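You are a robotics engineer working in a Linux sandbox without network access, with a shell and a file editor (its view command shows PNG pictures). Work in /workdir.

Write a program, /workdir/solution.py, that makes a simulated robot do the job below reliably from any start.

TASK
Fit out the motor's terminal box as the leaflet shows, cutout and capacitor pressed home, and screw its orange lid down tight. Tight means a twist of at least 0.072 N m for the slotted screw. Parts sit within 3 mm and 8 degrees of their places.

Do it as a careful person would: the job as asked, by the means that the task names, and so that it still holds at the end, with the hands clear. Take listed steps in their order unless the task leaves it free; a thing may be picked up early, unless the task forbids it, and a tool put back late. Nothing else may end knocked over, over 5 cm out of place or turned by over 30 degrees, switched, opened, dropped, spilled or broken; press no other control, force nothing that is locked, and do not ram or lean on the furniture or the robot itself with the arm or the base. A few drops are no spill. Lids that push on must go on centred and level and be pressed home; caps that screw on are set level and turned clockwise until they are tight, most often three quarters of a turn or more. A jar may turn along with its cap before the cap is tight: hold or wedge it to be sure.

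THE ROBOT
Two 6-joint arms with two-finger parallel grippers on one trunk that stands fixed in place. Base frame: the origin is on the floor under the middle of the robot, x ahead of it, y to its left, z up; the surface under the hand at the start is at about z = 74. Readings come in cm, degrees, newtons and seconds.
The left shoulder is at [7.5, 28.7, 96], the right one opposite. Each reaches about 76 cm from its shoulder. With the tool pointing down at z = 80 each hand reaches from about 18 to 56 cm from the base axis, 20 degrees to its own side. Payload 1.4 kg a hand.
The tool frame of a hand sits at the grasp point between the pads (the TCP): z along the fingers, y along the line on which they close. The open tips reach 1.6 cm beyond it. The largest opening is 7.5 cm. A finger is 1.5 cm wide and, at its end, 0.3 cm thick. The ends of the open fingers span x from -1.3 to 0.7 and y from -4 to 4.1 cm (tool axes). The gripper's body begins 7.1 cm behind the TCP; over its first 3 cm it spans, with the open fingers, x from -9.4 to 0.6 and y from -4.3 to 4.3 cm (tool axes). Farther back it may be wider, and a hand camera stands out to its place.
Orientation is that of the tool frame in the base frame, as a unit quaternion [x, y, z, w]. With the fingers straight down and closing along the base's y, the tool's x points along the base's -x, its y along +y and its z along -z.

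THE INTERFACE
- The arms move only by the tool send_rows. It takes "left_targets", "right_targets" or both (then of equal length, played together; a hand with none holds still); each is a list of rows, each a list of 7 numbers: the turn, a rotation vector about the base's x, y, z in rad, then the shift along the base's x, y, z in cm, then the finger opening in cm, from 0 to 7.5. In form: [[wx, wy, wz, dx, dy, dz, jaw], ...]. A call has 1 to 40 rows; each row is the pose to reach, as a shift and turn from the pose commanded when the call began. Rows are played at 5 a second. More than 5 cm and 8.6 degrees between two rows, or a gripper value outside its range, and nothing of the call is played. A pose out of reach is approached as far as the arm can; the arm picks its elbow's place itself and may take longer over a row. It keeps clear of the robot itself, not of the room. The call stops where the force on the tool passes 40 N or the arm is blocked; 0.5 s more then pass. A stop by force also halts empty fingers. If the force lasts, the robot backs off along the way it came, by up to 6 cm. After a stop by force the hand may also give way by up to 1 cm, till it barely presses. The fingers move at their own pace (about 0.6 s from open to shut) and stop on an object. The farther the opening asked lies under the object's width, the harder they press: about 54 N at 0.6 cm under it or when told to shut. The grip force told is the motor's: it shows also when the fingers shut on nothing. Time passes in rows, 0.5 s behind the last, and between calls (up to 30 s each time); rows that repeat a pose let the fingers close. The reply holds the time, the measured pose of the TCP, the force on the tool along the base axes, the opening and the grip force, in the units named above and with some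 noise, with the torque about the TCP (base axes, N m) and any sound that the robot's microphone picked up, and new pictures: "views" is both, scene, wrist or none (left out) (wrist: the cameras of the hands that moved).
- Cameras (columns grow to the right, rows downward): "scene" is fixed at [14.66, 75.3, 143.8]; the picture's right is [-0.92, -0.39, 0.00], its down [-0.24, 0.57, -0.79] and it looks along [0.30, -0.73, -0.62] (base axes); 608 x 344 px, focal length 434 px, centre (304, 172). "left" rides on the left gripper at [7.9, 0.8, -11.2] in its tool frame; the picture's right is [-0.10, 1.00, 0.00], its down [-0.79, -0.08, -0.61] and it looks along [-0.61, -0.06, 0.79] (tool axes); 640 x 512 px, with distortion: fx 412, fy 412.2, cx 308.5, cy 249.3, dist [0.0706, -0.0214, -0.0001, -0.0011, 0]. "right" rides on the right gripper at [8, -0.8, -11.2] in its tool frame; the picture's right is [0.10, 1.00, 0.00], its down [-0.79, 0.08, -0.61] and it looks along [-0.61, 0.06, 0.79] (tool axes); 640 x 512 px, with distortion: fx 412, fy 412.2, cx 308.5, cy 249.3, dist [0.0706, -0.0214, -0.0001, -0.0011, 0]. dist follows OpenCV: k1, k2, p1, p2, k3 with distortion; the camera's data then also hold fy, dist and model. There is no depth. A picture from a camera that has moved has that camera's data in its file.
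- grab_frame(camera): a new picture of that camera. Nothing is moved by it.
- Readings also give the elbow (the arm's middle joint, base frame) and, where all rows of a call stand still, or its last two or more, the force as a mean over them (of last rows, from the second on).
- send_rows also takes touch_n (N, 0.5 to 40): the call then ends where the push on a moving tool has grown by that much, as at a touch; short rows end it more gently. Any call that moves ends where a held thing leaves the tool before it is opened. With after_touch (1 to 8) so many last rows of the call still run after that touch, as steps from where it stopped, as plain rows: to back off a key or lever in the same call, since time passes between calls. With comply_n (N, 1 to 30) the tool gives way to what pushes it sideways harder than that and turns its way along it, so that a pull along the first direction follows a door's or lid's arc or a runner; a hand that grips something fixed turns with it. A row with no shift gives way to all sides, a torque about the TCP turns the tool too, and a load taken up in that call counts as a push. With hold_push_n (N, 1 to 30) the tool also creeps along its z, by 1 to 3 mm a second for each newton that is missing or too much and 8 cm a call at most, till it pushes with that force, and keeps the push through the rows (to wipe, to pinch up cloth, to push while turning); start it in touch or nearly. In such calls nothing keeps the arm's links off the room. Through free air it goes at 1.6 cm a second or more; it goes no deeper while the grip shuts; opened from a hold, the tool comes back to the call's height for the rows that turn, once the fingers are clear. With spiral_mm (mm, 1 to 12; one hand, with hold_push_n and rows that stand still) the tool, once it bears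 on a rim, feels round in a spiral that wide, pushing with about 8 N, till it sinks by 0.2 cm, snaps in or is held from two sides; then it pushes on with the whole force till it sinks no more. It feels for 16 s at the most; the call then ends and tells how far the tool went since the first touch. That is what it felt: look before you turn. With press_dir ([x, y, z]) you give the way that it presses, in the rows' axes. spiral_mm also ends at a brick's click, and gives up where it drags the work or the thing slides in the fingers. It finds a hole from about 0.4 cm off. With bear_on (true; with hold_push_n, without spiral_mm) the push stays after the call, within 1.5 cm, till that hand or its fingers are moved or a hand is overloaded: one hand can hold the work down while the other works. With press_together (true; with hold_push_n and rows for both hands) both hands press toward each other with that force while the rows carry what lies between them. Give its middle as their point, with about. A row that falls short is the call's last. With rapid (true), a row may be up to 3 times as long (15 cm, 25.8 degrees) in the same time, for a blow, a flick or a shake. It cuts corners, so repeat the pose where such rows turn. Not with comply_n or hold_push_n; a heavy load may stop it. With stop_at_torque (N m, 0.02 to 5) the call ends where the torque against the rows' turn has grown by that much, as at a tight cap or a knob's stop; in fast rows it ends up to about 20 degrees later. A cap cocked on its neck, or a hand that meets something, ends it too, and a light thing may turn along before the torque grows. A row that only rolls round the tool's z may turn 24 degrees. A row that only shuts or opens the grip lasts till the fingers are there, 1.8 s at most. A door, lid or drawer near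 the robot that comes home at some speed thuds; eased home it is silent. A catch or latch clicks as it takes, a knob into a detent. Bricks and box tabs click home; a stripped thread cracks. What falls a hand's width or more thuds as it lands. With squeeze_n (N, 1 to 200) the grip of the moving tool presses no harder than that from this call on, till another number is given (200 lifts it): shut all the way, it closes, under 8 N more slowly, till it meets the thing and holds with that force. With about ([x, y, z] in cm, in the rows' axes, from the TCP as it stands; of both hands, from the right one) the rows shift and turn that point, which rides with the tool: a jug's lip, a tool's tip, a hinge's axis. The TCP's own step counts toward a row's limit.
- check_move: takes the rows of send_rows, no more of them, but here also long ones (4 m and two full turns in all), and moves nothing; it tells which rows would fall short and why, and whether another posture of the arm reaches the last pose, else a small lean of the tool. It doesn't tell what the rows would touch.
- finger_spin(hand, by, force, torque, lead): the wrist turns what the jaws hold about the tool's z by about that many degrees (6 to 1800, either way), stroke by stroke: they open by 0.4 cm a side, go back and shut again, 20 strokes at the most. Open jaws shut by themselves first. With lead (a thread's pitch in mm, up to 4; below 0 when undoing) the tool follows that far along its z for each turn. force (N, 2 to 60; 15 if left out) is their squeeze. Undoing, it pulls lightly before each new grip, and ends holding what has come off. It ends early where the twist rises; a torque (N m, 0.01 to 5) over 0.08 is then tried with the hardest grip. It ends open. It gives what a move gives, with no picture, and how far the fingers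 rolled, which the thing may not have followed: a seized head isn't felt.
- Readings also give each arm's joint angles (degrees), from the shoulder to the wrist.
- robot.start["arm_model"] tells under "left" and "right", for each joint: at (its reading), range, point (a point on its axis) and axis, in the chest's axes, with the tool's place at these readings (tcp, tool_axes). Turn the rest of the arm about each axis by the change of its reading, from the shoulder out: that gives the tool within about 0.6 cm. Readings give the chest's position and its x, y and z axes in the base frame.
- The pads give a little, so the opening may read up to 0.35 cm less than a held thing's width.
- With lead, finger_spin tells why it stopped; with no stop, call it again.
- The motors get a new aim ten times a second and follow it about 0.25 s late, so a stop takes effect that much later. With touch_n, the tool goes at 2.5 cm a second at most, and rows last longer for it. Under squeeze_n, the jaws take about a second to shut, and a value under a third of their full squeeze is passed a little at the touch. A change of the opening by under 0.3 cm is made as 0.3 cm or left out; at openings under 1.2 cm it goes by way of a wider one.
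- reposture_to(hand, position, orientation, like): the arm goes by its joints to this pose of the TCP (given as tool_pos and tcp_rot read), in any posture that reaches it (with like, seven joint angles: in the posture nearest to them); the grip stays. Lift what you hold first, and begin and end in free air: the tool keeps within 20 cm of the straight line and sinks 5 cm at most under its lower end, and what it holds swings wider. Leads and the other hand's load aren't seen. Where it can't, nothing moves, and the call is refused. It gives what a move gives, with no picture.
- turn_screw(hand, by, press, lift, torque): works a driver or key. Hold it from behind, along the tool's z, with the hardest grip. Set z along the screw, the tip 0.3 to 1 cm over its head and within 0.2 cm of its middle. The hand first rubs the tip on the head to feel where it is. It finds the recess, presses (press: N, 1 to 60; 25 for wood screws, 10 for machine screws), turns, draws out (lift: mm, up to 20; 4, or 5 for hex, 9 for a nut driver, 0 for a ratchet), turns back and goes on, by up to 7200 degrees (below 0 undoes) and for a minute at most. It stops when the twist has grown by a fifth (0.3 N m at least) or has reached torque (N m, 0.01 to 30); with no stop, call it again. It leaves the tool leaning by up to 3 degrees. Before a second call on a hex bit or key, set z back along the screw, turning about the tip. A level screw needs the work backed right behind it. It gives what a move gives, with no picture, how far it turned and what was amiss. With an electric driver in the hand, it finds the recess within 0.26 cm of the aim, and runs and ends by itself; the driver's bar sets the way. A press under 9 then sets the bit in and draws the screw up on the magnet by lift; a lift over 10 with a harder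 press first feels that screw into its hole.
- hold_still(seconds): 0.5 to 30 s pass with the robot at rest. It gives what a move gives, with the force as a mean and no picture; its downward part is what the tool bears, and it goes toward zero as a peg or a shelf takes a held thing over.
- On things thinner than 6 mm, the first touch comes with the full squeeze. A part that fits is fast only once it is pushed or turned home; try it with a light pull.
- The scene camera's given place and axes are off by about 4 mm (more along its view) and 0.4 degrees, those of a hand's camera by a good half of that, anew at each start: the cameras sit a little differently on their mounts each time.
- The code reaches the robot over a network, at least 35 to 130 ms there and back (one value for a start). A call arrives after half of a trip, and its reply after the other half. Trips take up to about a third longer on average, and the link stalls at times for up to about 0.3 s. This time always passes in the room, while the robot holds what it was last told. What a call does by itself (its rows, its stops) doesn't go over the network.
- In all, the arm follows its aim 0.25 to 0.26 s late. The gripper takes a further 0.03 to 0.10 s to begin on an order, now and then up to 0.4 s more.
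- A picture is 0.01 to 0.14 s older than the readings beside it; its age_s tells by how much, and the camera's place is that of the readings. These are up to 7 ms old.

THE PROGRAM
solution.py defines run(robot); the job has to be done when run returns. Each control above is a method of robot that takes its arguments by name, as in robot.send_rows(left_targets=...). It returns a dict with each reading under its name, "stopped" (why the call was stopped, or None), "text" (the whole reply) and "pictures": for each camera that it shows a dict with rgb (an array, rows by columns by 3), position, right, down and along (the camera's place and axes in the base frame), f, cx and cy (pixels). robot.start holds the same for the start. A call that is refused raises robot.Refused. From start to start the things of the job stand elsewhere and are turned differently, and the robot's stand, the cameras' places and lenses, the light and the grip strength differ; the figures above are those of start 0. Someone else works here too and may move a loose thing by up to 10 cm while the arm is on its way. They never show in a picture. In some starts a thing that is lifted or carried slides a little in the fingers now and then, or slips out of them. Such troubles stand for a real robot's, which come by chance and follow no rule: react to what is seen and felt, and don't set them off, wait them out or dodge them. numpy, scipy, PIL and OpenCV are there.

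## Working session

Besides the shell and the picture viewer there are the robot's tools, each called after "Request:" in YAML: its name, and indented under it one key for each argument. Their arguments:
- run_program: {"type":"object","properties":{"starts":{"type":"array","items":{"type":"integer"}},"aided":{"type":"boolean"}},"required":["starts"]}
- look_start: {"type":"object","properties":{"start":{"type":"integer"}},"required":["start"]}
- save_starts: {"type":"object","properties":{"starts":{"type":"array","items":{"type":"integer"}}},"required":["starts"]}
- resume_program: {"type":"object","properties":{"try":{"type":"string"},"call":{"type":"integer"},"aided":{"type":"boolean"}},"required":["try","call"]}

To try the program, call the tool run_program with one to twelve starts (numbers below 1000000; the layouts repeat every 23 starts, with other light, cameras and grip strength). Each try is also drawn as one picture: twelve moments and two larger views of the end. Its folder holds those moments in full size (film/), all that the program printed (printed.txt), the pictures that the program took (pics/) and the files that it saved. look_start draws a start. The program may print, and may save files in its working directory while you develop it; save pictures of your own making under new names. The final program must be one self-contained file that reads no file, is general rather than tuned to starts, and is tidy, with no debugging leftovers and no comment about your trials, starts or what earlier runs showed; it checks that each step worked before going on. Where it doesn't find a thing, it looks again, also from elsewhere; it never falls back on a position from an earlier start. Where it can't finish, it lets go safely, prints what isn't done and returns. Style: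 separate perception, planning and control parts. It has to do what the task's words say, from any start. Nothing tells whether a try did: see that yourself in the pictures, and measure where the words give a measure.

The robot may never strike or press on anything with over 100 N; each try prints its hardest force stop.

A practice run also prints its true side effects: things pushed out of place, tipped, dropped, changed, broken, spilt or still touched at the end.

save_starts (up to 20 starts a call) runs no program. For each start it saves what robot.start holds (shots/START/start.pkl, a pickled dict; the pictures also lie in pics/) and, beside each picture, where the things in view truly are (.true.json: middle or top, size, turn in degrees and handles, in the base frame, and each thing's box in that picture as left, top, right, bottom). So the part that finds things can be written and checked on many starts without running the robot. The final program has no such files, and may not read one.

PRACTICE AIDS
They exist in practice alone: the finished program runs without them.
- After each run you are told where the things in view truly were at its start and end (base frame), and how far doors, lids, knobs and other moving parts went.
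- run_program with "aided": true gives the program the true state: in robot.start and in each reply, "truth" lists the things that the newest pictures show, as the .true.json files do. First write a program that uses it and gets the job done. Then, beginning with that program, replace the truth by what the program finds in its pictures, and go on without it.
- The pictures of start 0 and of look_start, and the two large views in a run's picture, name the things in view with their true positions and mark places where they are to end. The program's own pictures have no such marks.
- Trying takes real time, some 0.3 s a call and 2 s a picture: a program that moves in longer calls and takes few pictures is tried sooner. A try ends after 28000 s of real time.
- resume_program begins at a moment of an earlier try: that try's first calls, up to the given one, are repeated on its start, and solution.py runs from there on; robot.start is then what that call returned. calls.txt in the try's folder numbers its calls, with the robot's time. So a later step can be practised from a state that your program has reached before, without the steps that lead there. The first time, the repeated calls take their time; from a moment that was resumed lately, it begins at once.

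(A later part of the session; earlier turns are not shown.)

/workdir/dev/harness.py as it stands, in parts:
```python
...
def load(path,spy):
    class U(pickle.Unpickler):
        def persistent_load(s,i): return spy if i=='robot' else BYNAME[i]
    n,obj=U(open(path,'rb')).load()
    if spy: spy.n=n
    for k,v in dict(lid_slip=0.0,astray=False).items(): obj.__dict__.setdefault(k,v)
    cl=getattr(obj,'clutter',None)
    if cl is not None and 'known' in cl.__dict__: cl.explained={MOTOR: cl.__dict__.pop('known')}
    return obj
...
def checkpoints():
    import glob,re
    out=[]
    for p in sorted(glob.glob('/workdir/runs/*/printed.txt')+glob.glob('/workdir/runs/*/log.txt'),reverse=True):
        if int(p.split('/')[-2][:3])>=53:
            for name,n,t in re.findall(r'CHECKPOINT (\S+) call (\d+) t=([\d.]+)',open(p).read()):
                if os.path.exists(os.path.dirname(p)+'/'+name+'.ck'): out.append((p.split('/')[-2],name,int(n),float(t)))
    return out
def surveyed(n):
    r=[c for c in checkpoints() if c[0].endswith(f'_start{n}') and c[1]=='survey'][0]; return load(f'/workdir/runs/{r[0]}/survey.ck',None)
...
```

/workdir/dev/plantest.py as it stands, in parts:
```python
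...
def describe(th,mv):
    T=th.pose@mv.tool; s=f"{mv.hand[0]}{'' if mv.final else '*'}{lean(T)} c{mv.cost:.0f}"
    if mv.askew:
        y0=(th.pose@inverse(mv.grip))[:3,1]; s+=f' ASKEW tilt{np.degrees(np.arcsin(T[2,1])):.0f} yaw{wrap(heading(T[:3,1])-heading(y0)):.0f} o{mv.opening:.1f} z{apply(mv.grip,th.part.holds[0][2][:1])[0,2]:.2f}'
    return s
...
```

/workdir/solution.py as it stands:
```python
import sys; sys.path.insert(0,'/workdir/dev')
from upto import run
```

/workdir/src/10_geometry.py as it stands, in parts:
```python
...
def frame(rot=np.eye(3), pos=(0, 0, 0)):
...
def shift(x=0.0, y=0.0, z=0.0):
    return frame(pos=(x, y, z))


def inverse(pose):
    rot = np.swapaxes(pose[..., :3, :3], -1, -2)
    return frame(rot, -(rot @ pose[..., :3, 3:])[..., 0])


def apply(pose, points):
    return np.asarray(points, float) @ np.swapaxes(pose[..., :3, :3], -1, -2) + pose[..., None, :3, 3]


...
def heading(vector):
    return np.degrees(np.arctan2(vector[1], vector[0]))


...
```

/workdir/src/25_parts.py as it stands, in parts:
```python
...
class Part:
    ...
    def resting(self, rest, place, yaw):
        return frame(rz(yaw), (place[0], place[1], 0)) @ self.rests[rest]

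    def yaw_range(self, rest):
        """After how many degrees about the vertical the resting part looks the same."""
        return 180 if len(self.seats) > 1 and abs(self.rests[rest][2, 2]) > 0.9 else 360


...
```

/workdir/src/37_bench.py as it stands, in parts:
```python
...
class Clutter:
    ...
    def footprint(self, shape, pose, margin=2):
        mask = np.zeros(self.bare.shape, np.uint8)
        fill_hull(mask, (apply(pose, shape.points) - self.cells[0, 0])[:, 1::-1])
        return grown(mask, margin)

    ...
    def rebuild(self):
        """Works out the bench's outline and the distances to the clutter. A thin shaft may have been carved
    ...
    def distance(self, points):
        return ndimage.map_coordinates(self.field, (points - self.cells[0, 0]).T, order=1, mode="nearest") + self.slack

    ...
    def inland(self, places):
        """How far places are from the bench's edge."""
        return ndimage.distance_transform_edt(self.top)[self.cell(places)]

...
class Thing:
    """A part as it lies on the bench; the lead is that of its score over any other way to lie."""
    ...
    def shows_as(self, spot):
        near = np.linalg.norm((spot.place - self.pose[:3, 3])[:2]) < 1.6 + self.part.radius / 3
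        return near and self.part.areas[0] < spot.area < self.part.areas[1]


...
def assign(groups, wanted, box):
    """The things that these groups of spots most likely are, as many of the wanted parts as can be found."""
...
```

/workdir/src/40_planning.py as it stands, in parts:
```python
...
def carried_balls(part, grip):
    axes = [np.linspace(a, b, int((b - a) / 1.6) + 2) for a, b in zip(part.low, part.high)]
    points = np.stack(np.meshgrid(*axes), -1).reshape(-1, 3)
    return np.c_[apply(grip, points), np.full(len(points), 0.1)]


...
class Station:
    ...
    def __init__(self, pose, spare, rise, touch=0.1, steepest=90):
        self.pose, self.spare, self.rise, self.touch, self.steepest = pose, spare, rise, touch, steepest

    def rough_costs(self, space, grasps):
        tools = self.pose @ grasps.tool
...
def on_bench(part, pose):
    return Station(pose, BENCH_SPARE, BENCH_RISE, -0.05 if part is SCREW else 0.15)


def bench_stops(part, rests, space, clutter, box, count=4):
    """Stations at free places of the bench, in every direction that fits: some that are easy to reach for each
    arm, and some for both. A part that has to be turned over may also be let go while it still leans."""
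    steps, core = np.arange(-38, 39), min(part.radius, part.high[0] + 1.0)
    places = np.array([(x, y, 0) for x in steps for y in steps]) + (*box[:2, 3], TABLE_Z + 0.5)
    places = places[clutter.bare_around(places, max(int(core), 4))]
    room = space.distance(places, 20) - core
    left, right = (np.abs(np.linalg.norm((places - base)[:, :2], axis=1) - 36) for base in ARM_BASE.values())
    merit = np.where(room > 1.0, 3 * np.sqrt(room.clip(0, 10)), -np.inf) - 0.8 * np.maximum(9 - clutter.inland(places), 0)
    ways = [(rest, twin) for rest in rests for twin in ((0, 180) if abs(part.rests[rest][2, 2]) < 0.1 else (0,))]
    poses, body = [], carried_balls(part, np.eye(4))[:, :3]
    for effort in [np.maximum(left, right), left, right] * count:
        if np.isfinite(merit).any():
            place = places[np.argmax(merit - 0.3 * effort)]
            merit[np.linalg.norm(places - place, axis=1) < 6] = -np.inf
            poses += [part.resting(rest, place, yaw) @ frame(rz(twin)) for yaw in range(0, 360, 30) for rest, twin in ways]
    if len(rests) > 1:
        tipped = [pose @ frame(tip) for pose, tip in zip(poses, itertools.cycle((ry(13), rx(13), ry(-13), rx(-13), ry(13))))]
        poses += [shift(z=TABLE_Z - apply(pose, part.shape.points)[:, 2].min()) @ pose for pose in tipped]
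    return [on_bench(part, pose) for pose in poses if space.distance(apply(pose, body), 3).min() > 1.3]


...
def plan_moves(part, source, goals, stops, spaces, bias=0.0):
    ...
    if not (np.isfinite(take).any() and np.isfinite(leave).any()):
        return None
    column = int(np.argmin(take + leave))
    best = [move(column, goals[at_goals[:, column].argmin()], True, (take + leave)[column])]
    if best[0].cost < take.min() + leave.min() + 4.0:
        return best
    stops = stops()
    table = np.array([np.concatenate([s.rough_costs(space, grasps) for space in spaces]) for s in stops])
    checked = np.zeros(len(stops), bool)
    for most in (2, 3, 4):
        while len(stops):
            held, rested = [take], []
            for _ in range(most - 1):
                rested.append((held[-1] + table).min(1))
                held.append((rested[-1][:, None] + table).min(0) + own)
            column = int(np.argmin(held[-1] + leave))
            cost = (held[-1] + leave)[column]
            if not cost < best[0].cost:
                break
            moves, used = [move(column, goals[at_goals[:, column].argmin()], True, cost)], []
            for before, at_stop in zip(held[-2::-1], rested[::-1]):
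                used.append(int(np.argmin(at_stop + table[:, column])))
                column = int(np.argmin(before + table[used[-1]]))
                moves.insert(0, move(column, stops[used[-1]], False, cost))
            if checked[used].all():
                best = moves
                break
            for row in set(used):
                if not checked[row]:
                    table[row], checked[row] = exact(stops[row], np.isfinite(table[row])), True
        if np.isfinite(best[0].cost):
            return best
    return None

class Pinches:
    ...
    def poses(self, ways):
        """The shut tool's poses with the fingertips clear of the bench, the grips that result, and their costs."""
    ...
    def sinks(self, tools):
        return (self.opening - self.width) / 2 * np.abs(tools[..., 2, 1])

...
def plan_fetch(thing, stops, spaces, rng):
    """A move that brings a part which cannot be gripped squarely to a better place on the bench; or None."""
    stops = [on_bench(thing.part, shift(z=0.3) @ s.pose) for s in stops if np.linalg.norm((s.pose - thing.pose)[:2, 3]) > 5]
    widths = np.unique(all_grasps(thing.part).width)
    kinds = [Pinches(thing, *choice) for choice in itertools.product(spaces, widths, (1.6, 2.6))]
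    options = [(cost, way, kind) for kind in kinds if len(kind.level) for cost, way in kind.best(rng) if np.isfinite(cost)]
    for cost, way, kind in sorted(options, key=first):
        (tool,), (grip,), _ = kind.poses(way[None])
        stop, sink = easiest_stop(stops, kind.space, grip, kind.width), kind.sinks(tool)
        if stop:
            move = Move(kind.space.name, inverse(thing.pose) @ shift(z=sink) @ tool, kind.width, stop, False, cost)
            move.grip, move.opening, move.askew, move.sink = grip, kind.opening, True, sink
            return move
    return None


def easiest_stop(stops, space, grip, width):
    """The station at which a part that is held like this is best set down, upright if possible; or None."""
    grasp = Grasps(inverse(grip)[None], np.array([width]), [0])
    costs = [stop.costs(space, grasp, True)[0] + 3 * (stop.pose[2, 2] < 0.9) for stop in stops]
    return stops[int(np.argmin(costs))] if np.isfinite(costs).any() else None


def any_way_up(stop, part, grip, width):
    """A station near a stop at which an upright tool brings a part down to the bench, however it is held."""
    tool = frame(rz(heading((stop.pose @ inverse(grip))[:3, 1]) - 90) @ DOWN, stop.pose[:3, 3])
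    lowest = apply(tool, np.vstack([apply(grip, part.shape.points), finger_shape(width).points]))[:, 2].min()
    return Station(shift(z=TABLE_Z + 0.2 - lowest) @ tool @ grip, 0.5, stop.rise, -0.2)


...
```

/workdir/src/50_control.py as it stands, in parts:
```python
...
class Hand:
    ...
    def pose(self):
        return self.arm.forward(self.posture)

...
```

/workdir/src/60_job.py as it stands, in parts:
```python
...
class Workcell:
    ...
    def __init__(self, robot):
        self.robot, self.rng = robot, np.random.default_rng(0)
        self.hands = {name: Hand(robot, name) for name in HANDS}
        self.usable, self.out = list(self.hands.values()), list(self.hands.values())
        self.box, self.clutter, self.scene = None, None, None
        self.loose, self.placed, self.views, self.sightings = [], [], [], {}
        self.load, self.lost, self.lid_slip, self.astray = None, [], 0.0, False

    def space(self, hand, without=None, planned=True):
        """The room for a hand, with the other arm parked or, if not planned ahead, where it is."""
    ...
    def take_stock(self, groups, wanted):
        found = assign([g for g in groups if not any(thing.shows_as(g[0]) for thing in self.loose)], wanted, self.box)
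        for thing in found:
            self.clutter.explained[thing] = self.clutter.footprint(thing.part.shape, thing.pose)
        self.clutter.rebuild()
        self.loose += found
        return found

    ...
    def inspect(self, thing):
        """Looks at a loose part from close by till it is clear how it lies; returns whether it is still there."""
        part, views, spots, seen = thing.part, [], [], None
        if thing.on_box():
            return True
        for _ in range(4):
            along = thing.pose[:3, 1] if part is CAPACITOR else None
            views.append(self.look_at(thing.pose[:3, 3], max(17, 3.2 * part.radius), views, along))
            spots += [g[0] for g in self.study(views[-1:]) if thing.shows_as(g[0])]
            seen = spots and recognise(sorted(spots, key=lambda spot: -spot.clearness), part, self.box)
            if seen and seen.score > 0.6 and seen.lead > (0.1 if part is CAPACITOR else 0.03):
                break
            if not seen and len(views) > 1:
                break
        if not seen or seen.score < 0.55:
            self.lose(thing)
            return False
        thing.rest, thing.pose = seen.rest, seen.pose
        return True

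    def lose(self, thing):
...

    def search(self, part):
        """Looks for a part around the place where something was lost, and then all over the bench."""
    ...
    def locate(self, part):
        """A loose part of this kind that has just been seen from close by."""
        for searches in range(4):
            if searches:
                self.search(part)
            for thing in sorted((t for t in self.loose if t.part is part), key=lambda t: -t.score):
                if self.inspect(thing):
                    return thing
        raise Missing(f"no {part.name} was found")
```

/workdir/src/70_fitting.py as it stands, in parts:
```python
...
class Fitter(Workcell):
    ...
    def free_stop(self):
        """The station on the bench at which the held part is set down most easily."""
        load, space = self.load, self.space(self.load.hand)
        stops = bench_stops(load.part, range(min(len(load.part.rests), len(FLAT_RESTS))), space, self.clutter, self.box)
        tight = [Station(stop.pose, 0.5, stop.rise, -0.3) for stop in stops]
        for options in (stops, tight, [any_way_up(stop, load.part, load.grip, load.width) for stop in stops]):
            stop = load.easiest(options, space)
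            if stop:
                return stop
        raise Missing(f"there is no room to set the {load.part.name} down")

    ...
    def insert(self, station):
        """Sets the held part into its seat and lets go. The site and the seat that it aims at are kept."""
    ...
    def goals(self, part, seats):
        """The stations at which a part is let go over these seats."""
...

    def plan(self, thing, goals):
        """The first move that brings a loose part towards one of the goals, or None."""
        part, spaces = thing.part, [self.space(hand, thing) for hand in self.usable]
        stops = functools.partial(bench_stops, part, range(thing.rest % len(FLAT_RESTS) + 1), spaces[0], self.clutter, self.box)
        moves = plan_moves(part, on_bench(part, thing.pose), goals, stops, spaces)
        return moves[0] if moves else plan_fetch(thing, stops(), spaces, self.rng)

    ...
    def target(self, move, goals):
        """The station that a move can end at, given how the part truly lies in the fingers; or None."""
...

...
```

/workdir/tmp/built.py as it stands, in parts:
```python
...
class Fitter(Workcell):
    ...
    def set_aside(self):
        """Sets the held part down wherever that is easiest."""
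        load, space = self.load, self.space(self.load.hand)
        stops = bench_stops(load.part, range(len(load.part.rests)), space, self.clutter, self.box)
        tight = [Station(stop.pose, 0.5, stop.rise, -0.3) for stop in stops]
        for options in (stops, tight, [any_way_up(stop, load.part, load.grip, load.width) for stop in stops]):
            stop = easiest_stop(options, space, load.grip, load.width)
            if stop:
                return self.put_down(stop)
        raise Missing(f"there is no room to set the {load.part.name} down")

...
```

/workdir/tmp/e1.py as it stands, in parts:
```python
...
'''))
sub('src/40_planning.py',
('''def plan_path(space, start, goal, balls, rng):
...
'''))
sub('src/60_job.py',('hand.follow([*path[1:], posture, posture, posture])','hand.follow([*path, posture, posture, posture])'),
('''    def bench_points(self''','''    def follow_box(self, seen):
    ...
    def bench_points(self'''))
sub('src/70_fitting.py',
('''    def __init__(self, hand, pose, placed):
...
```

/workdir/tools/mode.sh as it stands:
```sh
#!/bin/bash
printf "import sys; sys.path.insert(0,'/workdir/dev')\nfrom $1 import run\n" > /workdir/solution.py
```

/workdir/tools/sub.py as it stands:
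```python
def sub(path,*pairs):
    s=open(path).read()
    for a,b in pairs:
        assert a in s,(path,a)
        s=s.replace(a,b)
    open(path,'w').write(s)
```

```bash
cd /workdir && python - <<'E'
import sys; sys.path.insert(0,'tools')
from sub import sub
sub('src/40_planning.py',
("for twin in ((0, 180) if abs(part.rests[rest][2, 2]) < 0.1 else (0,))]","for twin in ((0, 180) if part.yaw_range(rest) > 180 and rest else (0,))]"),
("""    for cost, way, kind in sorted(options, key=first):
        (tool,), (grip,), _ = kind.poses(way[None])
        stop, sink = easiest_stop(stops, kind.space, grip, kind.width), kind.sinks(tool)
""","""    for anyhow, (cost, way, kind) in itertools.product((False, True), sorted(options, key=first)[:16]):
        (tool,), (grip,), _ = kind.poses(way[None])
        choices = [any_way_up(stop, thing.part, grip, kind.width) for stop in stops] if anyhow else stops
        stop, sink = easiest_stop(choices, kind.space, grip, kind.width), kind.sinks(tool)
"""))
sub('src/70_fitting.py',
("""        stops = functools.partial(bench_stops, part, range(thing.rest % len(FLAT_RESTS) + 1), spaces[0], self.clutter, self.box)
""","""        rests = sorted({thing.rest, *range(thing.rest % len(FLAT_RESTS) + 1)})
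        stops = functools.partial(bench_stops, part, rests, spaces[0], self.clutter, self.box)
"""),
("stops = bench_stops(load.part, range(min(len(load.part.rests), len(FLAT_RESTS))), space, self.clutter, self.box)","stops = bench_stops(load.part, range(len(load.part.rests)), space, self.clutter, self.box)"))
sub('src/60_job.py',
("self.load, self.lost, self.lid_slip, self.astray = None, [], 0.0, False","self.load, self.lost, self.impostors, self.lid_slip, self.astray = None, [], [], 0.0, False"),
("""        found = assign([g for g in groups if not any(thing.shows_as(g[0]) for thing in self.loose)], wanted, self.box)
""","""        known = self.loose + [thing for thing in self.impostors if thing.part in wanted]
        found = assign([g for g in groups if not any(thing.shows_as(g[0]) for thing in known)], wanted, self.box)
"""),
("""            self.lose(thing)
            return False
""","""            self.impostors += [thing] if seen else []
            self.lose(thing)
            return False
"""),
("""        for searches in range(4):
            if searches:
                self.search(part)
""","""        for searches in range(5):
            self.impostors = self.impostors if searches % 4 else []
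            if searches:
                self.search(part)
"""))
E
sed -i 's/dict(lid_slip=0.0,astray=False)/dict(lid_slip=0.0,astray=False,impostors=[])/' dev/harness.py; cat dev/plantest.py; grep -l "moved\|LOST" runs/06[5-7]*/log.txt | wc -l; grep -h -A3 LOST runs/06[4-7]*/log.txt | grep -E "LOST|PLAN" | cut -c1-200
```

```text
from harness import *
lean=lambda P:int(np.degrees(np.arccos(-P[2,2]))*(1 if P[2,0]>0 else -1))
def describe(th,mv):
    T=th.pose@mv.tool; s=f"{mv.hand[0]}{'' if mv.final else '*'}{lean(T)} c{mv.cost:.0f}"
    if mv.askew:
        y0=(th.pose@inverse(mv.grip))[:3,1]; s+=f' ASKEW tilt{np.degrees(np.arcsin(T[2,1])):.0f} yaw{wrap(heading(T[:3,1])-heading(y0)):.0f} o{mv.opening:.1f} z{apply(mv.grip,th.part.holds[0][2][:1])[0,2]:.2f}'
    return s
if __name__=='__main__':
  for s in eval(sys.argv[1]):
    c=surveyed(s); c.__class__=Job; c.clutter.rebuild(); out=[]; t0=time.time(); H=[frame(pos=h+LID_PLATE*Z) for h in HOLES]; holes=list(H)
    for th in sorted(c.loose,key=lambda t:PARTS.index(t.part)):
        part=th.part; seats=[h@t for h in holes for t in SCREW.seats] if part is SCREW else part.seats; tag=part.name.split()[-1][:3]
        mv=c.plan(th,c.goals(part,seats))
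        if mv is None: out.append(tag+f':NONE{th.pose[:2,3].round()}')
        elif mv.askew or mv.cost>19 or part is SCREW: out.append(f"{tag}:"+describe(th,mv))
        c.loose.remove(th)
        if part is SCREW: holes.pop(0)
        else: c.placed.append((part,part.seats[0]))
        if part in (CUTOUT,CAPACITOR):
            opening, sunk = (1.4, 0.25) if part is CAPACITOR else (0.0, 0.0)
            top = part.seats[0][:3, 3] + (part.high - sunk) * Z; pl=c.placed.pop()
            if plan_press([c.space(h) for h in c.usable], c.box @ shift(*top), HARDEST_PRESS, opening,[y for y in range(0,360,10) if not opening or abs(wrap(y-90,180))<=30]) is None: out.append(tag+':NOPRESS')
            c.placed.append(pl)
            if part is CAPACITOR and plan_press([c.space(h) for h in c.usable], c.box @ shift(*part.seats[0][:3,3]+.7*Z),0,7.5,(0,180)) is None: out.append('NOCENTRE')
    st=[plan_strokes([c.space(h) for h in c.usable],(c.box@h)[:3,3]) for h in H]
    print(s,f'{time.time()-t0:.0f}s',' | '.join(out),'strokes',[p and f'{p[0][0]}{5*len(p[1])-5}/{lean(p[1][0])}' for p in st],flush=True)
18
[438 t=859] LOST screw [30.11 12.04] ([30.1, 15.0, 74.3], 80, 157.0)
[442 t=865] PLAN screw [29.79 14.25] rest 0 score 0.82 left final lean 39 cost 10.8  true ([30.1, 15.0, 74.3], 80, 157.0)
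[208 t=397] LOST grommet [50.07 29.17] ([41.0, 32.2, 74.9], 0, 12.0)
[212 t=403] PLAN grommet [40.6  32.34] rest 0 score 0.69 left stop [30.26 -0.18] lean 5 cost 10.2  true ([41.0, 32.2, 74.9], 0, 12.0)
[215 t=372] LOST grommet [59.62 -4.3 ] ([53.1, -7.0, 74.9], 0, 76.0)
[219 t=378] PLAN grommet [52.95 -6.88] rest 0 score 1.03 right stop [ 36.3  -29.93] lean 30 cost 2.9 ASKEW tilt -2 yaw 16 o 3.3 true ([53.1, -7.0, 74.9], 0, 76.0)
[83 t=177] LOST terminal block [47.65  0.24] ([47.7, 0.3, 74.7], 0, -28.0)
[94 t=199] LOST terminal block [55.09 -8.66] ([47.7, 0.3, 74.7], 0, -28.0)
[100 t=209] PLAN terminal block [47.32  0.13] rest 0 score 0.84 left stop [ 35.59 -15.83] lean -15 cost 2.0 ASKEW tilt 1 yaw -3 o 5.0 true ([47.7, 0.3, 74.7], 0, -28.0)
[141 t=269] LOST terminal block [49.73  2.34] ([50.0, 2.4, 74.7], 0, 60.0)
[193 t=349] LOST terminal block [49.69  2.17] ([50.1, 2.6, 74.7], 0, 177.0)
[257 t=465] LOST terminal block [47.59 -4.92] ([47.9, -4.7, 74.7], 0, -58.0)
[263 t=473] PLAN terminal block [47.46 -5.03] rest 0 score 1.05 left stop [49.59  2.17] lean 6 cost 2.5 ASKEW tilt 5 yaw 9 o 5.0 true ([47.9, -4.7, 74.7], 0, -58.0)
[327 t=574] LOST terminal block [49.59  2.33] ([49.8, 2.3, 74.7], 0, -120.0)
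[439 t=752] LOST terminal block [49.67  2.17] ([49.9, 2.3, 74.7], 0, -120.0)
[446 t=765] LOST terminal block [57.82 -4.52] ([49.9, 2.3, 74.7], 0, -120.0)
[458 t=791] LOST terminal block [54.92 -8.49] ([49.9, 2.3, 74.7], 0, -120.0)
[466 t=806] PLAN terminal block [49.65  2.11] rest 0 score 0.99 left stop [47.59 -4.83] lean 7 cost 2.1 ASKEW tilt -5 yaw -0 o 2.8 true ([49.9, 2.3, 74.7], 0, -120.0)
[552 t=936] LOST terminal block [49.6   2.16] ([49.8, 2.3, 74.7], 0, -119.0)
[565 t=966] PLAN none terminal block [58.09 -4.26]
[567 t=969] PLAN none terminal block [58.09 -4.26]
[71 t=156] LOST terminal block [ 39.12 -17.26] ([31.6, -17.1, 74.7], 0, -166.0)
[75 t=161] PLAN terminal block [ 31.18 -17.42] rest 0 score 0.93 right final lean 5 cost 5.4  true ([31.6, -17.1, 74.7], 0, -166.0)
[209 t=388] LOST grommet [50.07 29.18] ([55.2, 27.4, 74.9], 0, 8.0)
[213 t=394] PLAN grommet [54.98 27.36] rest 0 score 1.07 left stop [30.26 11.82] lean 35 cost 12.0  true ([55.2, 27.4, 74.9], 0, 8.0)
[491 t=895] LOST screw [32.22  5.37] ([30.3, 3.4, 74.3], 80, 159.0)
[495 t=901] PLAN screw [29.89  3.6 ] rest 0 score 0.76 right stop [32.26  5.82] lean 4 cost 14.9  true ([30.3, 3.4, 74.3], 80, 159.0)
[537 t=990] LOST screw [32.05  5.54] ([31.4, 2.0, 74.3], 80, -94.0)
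[541 t=995] PLAN screw [31.66  1.63] rest 0 score 0.80 right stop [32.26  5.82] lean 0 cost 15.0  true ([31.4, 2.0, 74.3], 80, -94.0)
[583 t=1081] LOST screw [32.15  5.25] ([31.6, 3.4, 74.3], 80, -16.0)
[587 t=1087] PLAN screw [31.53  3.69] rest 0 score 0.74 left final lean 39 cost 10.8  true ([31.6, 3.4, 74.3], 80, -16.0)
[601 t=1108] LOST screw [31.61  3.74] ([29.2, 0.8, 74.3], 80, 78.0)
[605 t=1113] PLAN screw [28.5   0.86] rest 0 score 0.71 left stop [32.26  5.82] lean 0 cost 14.9  true ([29.2, 0.8, 74.3], 80, 78.0)
[697 t=1289] LOST screw [32.62  6.08] ([34.0, 8.4, 74.3], 80, 156.0)
[701 t=1293] PLAN screw [33.4   7.39] rest 0 score 0.72 left final lean 39 cost 10.9  true ([34.0, 8.4, 74.3], 80, 156.0)
[167 t=267] LOST capacitor [58.73 -4.7 ] ([48.4, -2.9, 75.5], 65, 136.0)
[179 t=288] PLAN capacitor [48.31 -2.81] rest 0 score 1.06 right final lean -15 cost 6.3  true ([48.4, -2.9, 75.5], 65, 136.0)
[281 t=484] LOST grommet [33.85 17.58] ([31.8, 25.0, 74.9], 0, -130.0)
[285 t=491] PLAN grommet [31.72 25.48] rest 0 score 1.01 left stop [30.37 -3.9 ] lean 5 cost 9.5  true ([31.8, 25.0, 74.9], 0, -130.0)
[248 t=410] LOST lid [52.21 33.8 ] ([61.8, 33.0, 75.7], 0, 117.0)
[252 t=416] PLAN lid [61.64 33.03] rest 0 score 0.77 left final lean 20 cost 4.8  true ([61.8, 33.0, 75.7], 0, 117.0)
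[735 t=1456] LOST screw [48.57 -7.45] ([46.2, -5.5, 89.0], 0, -177.0)
[109 t=215] LOST thermal cutout [31.43 22.45] ([37.5, 28.9, 74.8], 90, 120.0)
[115 t=226] PLAN thermal cutout [37.77 28.98] rest 1 score 0.94 left stop [31.49 38.12] lean -10 cost 22.4  true ([37.5, 28.9, 74.8], 90, 120.0)
[193 t=328] LOST capacitor [34.03 20.03] ([30.3, 16.5, 75.5], 5, 46.0)
[197 t=336] PLAN capacitor [30.08 16.15] rest 0 score 1.07 left final lean -32 cost 12.4  true ([30.3, 16.5, 75.5], 5, 46.0)
[544 t=981] LOST screw [34.66  7.32] ([37.0, 8.6, 74.3], 80, -151.0)
[548 t=986] PLAN screw [37.11  8.03] rest 0 score 0.78 right stop [30.53  0.08] lean 5 cost 15.4  true ([37.0, 8.6, 74.3], 80, -151.0)
[589 t=1078] LOST screw [30.51 -0.31] ([34.0, 1.5, 74.3], 80, -155.0)
[593 t=1084] PLAN screw [34.02  0.81] rest 0 score 0.77 right final lean -34 cost 12.5  true ([34.0, 1.5, 74.3], 80, -155.0)
[509 t=980] LOST screw [ 33.51 -40.2 ] ([36.3, -41.3, 74.3], 80, -85.0)
[513 t=985] PLAN screw [ 35.55 -41.37] rest 0 score 0.81 right final lean -34 cost 12.8  true ([36.3, -41.3, 74.3], 80, -85.0)
[531 t=1019] LOST screw [ 35.1 -41.2] ([37.5, -43.3, 74.3], 80, 142.0)
[535 t=1025] PLAN screw [ 36.79 -43.75] rest 0 score 0.75 right stop [30.55 -0.09] lean 15 cost 17.9  true ([37.5, -43.3, 74.3], 80, 142.0)
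[273 t=507] LOST screw [39.65 -8.75] ([33.8, -11.7, 74.3], 80, -97.0)
[276 t=514] PLAN screw [ 45.69 -36.52] rest 0 score 0.79 right final lean -29 cost 9.3  true ([45.9, -37.1, 74.3], 80, -163.0)
[458 t=925] LOST screw [ 40.85 -36.08] ([43.3, -35.6, 74.3], 80, 40.0)
[460 t=931] PLAN screw [ 33.26 -10.97] rest 0 score 0.74 left final lean -39 cost 9.3  true ([33.8, -11.7, 74.3], 80, -97.0)
[546 t=1117] LOST screw [ 40.81 -35.87] ([43.3, -35.6, 74.3], 80, 41.0)
[550 t=1121] PLAN screw [ 42.54 -35.45] rest 0 score 0.81 right final lean -39 cost 9.3  true ([43.3, -35.6, 74.3], 80, 41.0)
[215 t=403] LOST grommet [33.67 21.18] ([30.5, 28.9, 74.9], 0, 28.0)
[219 t=409] PLAN grommet [30.19 28.96] rest 0 score 1.07 left final lean -35 cost 10.3  true ([30.5, 28.9, 74.9], 0, 28.0)
[613 t=1205] LOST screw [86.04  9.42] []
[668 t=1322] LOST screw [25.   34.71] ([46.2, 5.5, 89.0], 0, 91.0)
[717 t=1416] LOST screw [ 88.83 -53.38] []
[761 t=1835] LOST screw [50.57  9.52] ([32.6, 3.8, 74.4], 79, 27.0)
[763 t=1839] PLAN screw [22.28  3.36] rest 0 score 0.74 right stop [32.4  -6.02] lean 15 cost 13.9  true ([23.3, 4.0, 74.3], 80, 101.0)
[979 t=2272] LOST screw [25.15 56.38] ([24.4, 58.2, 74.3], 80, 32.0)
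[983 t=2278] PLAN screw [24.02 57.89] rest 0 score 0.80 left final lean -39 cost 9.3  true ([24.4, 58.2, 74.3], 80, 32.0)
[1025 t=2365] LOST screw [23.83 57.46] ([23.0, 58.9, 74.3], 80, 173.0)
[1085 t=2476] LOST screw [62.05 36.17] ([41.2, 30.5, 89.0], 0, 159.0)
[1147 t=2621] LOST screw [48.08 16.73] ([40.5, 28.2, 89.3], 80, -179.0)
[1161 t=2654] LOST screw [41.84 18.15] ([41.2, 19.5, 89.0], 0, -112.0)
[1267 t=2896] LOST screw [46.42 15.75] ([41.2, 19.5, 89.0], 0, -112.0)
[1435 t=3238] LOST screw [ 55.24 -40.48] []
[278 t=530] LOST screw [41.1  51.58] ([46.6, 43.9, 74.3], 80, -8.0)
[281 t=540] PLAN screw [27.19 25.04] rest 0 score 0.83 left stop [10.47 64.03] lean 0 cost 14.1  true ([27.1, 24.7, 74.4], 79, -153.0)
[218 t=403] LOST grommet [39.95  9.33] ([44.6, 14.0, 74.9], 0, 60.0)
[224 t=418] PLAN grommet [44.56 14.17] rest 0 score 1.06 left final lean -35 cost 10.1  true ([44.6, 14.0, 74.9], 0, 60.0)
[542 t=1077] LOST screw [33.31  6.4 ] ([34.1, 9.1, 74.3], 80, -65.0)
[546 t=1083] PLAN screw [33.38  8.71] rest 0 score 0.78 right stop [33.54  6.87] lean 0 cost 14.9  true ([34.1, 9.1, 74.3], 80, -65.0)
[389 t=794] LOST screw [ 37.4  -18.29] ([35.4, -2.0, 74.3], 80, -178.0)
[392 t=802] PLAN screw [35.52 -2.92] rest 0 score 0.78 right stop [ 49.5  -33.11] lean 0 cost 13.4  true ([35.4, -2.0, 74.3], 80, -178.0)
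[380 t=791] LOST screw [41.74 -8.25] ([41.5, -11.3, 74.3], 80, -165.0)
[382 t=796] PLAN screw [22.36  3.25] rest 0 score 0.74 right stop [30.39  3.98] lean 15 cost 13.8  true ([23.3, 4.0, 74.3], 80, 101.0)
[428 t=913] LOST screw [30.39  4.44] ([31.7, 2.6, 74.3], 80, 2.0)
[430 t=919] PLAN screw [25.97  9.31] rest 0 score 0.72 left stop [28.39  5.98] lean 10 cost 13.5  true ([26.8, 9.2, 74.3], 80, -85.0)
[586 t=1249] LOST screw [38.84 -7.7 ] ([37.0, -11.1, 74.3], 80, 144.0)
[590 t=1254] PLAN screw [ 36.81 -11.1 ] rest 0 score 0.83 left final lean -44 cost 11.2  true ([37.0, -11.1, 74.3], 80, 144.0)
[613 t=1304] LOST screw [39.57 -6.95] ([37.0, -11.1, 74.3], 80, 144.0)
[617 t=1310] PLAN screw [ 36.95 -10.98] rest 0 score 0.82 left final lean -44 cost 11.2  true ([37.0, -11.1, 74.3], 80, 144.0)
[639 t=1358] LOST screw [39.33 -7.54] ([37.0, -11.1, 74.3], 80, 144.0)
[643 t=1364] PLAN screw [ 36.95 -11.03] rest 0 score 0.82 left final lean 39 cost 11.1  true ([37.0, -11.1, 74.3], 80, 144.0)
[422 t=870] LOST screw [30.29 -4.6 ] ([32.0, -8.2, 74.3], 80, -144.0)
[425 t=880] PLAN screw [51.94 -9.5 ] rest 0 score 0.56 right final lean -44 cost 14.8  true ([52.6, -9.1, 74.4], 79, 43.0)
```

```bash
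cd /workdir/dev && cat > stress.py <<'E'
from plantest import *
import copy
LAY={}
for r,name,n,t in checkpoints():
    if name=='survey' and int(r[:3])>=60: LAY.setdefault(int(r.split('start')[1])%23,int(r.split('start')[1]))
def setup(s,seed):
    rng=np.random.default_rng(seed*1000+s)
    c=surveyed(s); c.__class__=Job; c.clutter.rebuild()
    order=[t for p in PARTS for t in c.loose if t.part is p]
    th=order[min(rng.integers(0,7),len(order)-1)]; part=th.part
    for t in order[:order.index(th)]:
        c.loose.remove(t); c.placed.append((t.part,t.part.seats[0]) if t.part is not SCREW else (SCREW,frame(pos=HOLES[sum(p is SCREW for p,_ in c.placed)]+(LID_PLATE+.56)*Z)))
    sp=c.space(c.usable[0],th); body=carried_balls(part,np.eye(4))[:,:3]
    for _ in range(200):
        rest=int(rng.choice([1,4])) if part is CUTOUT else 0
        p=th.pose[:3,3]+rz(rng.uniform(0,360))@X*rng.uniform(4,10)
        yaw=heading((th.pose@inverse(part.rests[th.rest]))[:3,0])+(rng.uniform(-35,35) if part is not SCREW else rng.uniform(0,360))
        P=part.resting(rest,p,yaw)
        if sp.distance(apply(P,body),3).min()>0.8 and c.clutter.inland(apply(P,body)).min()>1.5: break
    else: return None
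    th.rest,th.pose=rest,P; c.clutter.explained.pop(th,None); c.clutter.explained[th]=c.clutter.footprint(part.shape,P); c.clutter.rebuild()
    holes=[frame(pos=h+LID_PLATE*Z) for h in HOLES][sum(p is SCREW for p,_ in c.placed):]
    return c,th,c.goals(part,[h@t for h in holes for t in SCREW.seats] if part is SCREW else part.seats)
def chain(c,th,goals):
    out=[]; part=th.part
    for k in range(6):
        for c.clutter.slack in (0,.7,1.5):
            mv=c.plan(th,goals)
            if mv: break
        if mv is None: return out+[f'NONE rest{th.rest} {th.pose[:2,3].round()}']
        out.append(describe(th,mv)+(f' slack{c.clutter.slack}' if c.clutter.slack else ''))
        if mv.final: return out
        P=mv.target.pose; rest=int(np.argmax([r[2,:3]@P[2,:3] for r in part.rests]+[(r@frame(rz(180)))[2,:3]@P[2,:3] for r in part.rests]))
        if rest>=len(part.rests): rest-=len(part.rests); P=P@frame(rz(180))
        t=Thing(part,rest,P); th.rest,th.pose=t.rest,t.pose
    return out+['LOOP']
if __name__=='__main__':
  for seed in eval(sys.argv[1]):
    for l,s in sorted(LAY.items()):
        r=setup(s,seed)
        if r is None: continue
        t0=time.time(); name=r[1].part.name.split()[-1]; rest=r[1].rest
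        print(seed,s,'L',l,name,rest,' > '.join(chain(*r)),f'{time.time()-t0:.0f}s',flush=True)
E
export OMP_NUM_THREADS=1 OPENBLAS_NUM_THREADS=1
(timeout 540 python stress.py "range(0,40,2)" > ../tmp/st0.txt 2>&1 &) ; timeout 540 python stress.py "range(1,40,2)" > ../tmp/st1.txt 2>&1; sleep 3; cat ../tmp/st[01].txt | wc -l; cat ../tmp/st[01].txt | grep -c ASKEW;  cat ../tmp/st[01].txt | grep -E "NONE|LOOP|Error|slack" | cut -c1-200
```

```text
135
13
2 65 L 19 cutout 1 l*-15 c18 > l*10 c16 > l*10 c16 > l*10 c16 > l*10 c16 > l*10 c16 > LOOP 76s
```

```bash
cd /workdir && python - <<'E'
import sys; sys.path.insert(0,'tools')
from sub import sub
sub('src/40_planning.py',
("""    if len(rests) > 1:
        tipped = [pose @ frame(tip) for pose, tip in zip(poses, itertools.cycle((ry(13), rx(13), ry(-13), rx(-13), ry(13))))]
        poses += [shift(z=TABLE_Z - apply(pose, part.shape.points)[:, 2].min()) @ pose for pose in tipped]
    return [on_bench(part, pose) for pose in poses if space.distance(apply(pose, body), 3).min() > 1.3]
""","""    stops = [on_bench(part, pose) for pose in poses if space.distance(apply(pose, body), 3).min() > 1.3]
    for flat, tip in zip(stops * (len(rests) > 1), itertools.cycle((ry(13), rx(13), ry(-13), rx(-13), ry(13)))):
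        tipped = flat.pose @ frame(tip)
        if np.abs(flat.pose[2, :3]).max() > 0.99:
            stops.append(on_bench(part, shift(z=TABLE_Z - apply(tipped, part.shape.points)[:, 2].min()) @ tipped))
            stops[-1].settles = flat
    return stops
"""),
("""        self.pose, self.spare, self.rise, self.touch, self.steepest = pose, spare, rise, touch, steepest
""","""        self.pose, self.spare, self.rise, self.touch, self.steepest = pose, spare, rise, touch, steepest
        self.settles = self
"""),
("""    the fingertips may come to things, and the tool's lean beyond which the part is hard to keep hold of.\"\"\"""",
 """    the fingertips may come to things, the tool's lean beyond which the part is hard to keep hold of, and the
    station at which the part comes to rest once it is let go.\"\"\""""),
("""    checked = np.zeros(len(stops), bool)
""","""    checked, settled = np.zeros(len(stops), bool), np.array([stops.index(stop.settles) for stop in stops], int)
"""),
("held.append((rested[-1][:, None] + table).min(0) + own)","held.append((rested[-1][:, None] + table[settled]).min(0) + own)"),
("used.append(int(np.argmin(at_stop + table[:, column])))","used.append(int(np.argmin(at_stop + table[settled, column])))"),
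("""            if checked[used].all():
""","""            used += list(settled[used])
            if checked[used].all():
"""))
E
cd dev && cat > t15.py <<'E'
from stress import *
for seed in range(2,12):
  for s in (65,46,48,49,51,53):
    r=setup(s,seed)
    if r and r[1].part is CUTOUT:
        t0=time.time(); rest=r[1].rest; print(seed,s,rest,chain(*r),time.time()-t0,flush=True)
c=load('/workdir/tmp/c68.ck',None); th=[t for t in c.loose if t.part is CUTOUT][0]; t0=time.time()
print(chain(c,th,c.goals(CUTOUT,CUTOUT.seats)),time.time()-t0)
E
timeout 550 python t15.py; grep -h cutout ../tmp/st[01].txt | cut -c1-150
```

```text
2 65 1 ['l*-20 c22', 'l*-35 c17', 'l-30 c9'] 37.730534076690674
2 46 1 ['l*30 c15', 'l-10 c5'] 6.402389287948608
4 46 4 ['l17 c6'] 0.5282952785491943
4 49 1 ['l*-35 c13', 'l-5 c5'] 8.185089826583862
4 53 4 ['l27 c6'] 0.8191092014312744
5 53 4 ['l27 c6'] 0.6697909832000732
8 48 1 ['l*30 c15', 'l0 c5'] 18.073909521102905
9 51 4 ['r-42 c8'] 0.5727517604827881
10 49 4 ['l-42 c8'] 1.9731359481811523
10 53 4 ['l27 c6'] 0.9033992290496826
['r*-25 c4 ASKEW tilt-18 yaw-8 o3.6 z0.91', 'r0 c5'] 22.153867483139038
0 60 L 14 cutout 1 l*-35 c13 > r0 c5 9s
0 65 L 19 cutout 4 l*-28 c14 > l7 c7 3s
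2 46 L 0 cutout 1 l*30 c15 > l-10 c5 7s
2 52 L 6 cutout 1 l*-40 c14 > r-10 c6 2s
2 60 L 14 cutout 4 r22 c6 1s
2 61 L 15 cutout 1 l*-35 c14 > r-20 c7 8s
2 65 L 19 cutout 1 l*-15 c18 > l*10 c16 > l*10 c16 > l*10 c16 > l*10 c16 > l*10 c16 > LOOP 76s
4 46 L 0 cutout 4 l17 c6 1s
4 49 L 3 cutout 1 l*-35 c13 > l-5 c5 6s
4 53 L 7 cutout 4 l27 c6 1s
4 56 L 10 cutout 1 l*-35 c15 > l-25 c8 21s
3 47 L 1 cutout 4 l2 c8 1s
3 57 L 11 cutout 4 l*-2 c10 > r17 c6 4s
3 60 L 14 cutout 4 r27 c6 1s
3 67 L 21 cutout 4 l*-18 c11 > l22 c6 4s
5 47 L 1 cutout 1 l*5 c16 > r*-35 c13 > r-10 c5 24s
5 53 L 7 cutout 4 l27 c6 1s
5 60 L 14 cutout 1 l*-45 c14 > r0 c5 31s
5 61 L 15 cutout 1 l*-35 c14 > r-20 c7 5s
5 68 L 22 cutout 4 r12 c7 1s
7 50 L 4 cutout 1 l*-24 c6 ASKEW tilt-24 yaw24 o3.6 z1.24 > l*-40 c14 > r-15 c6 19s
```

```bash
cd /workdir && tools/mode.sh short
```

```text
(no output)
```

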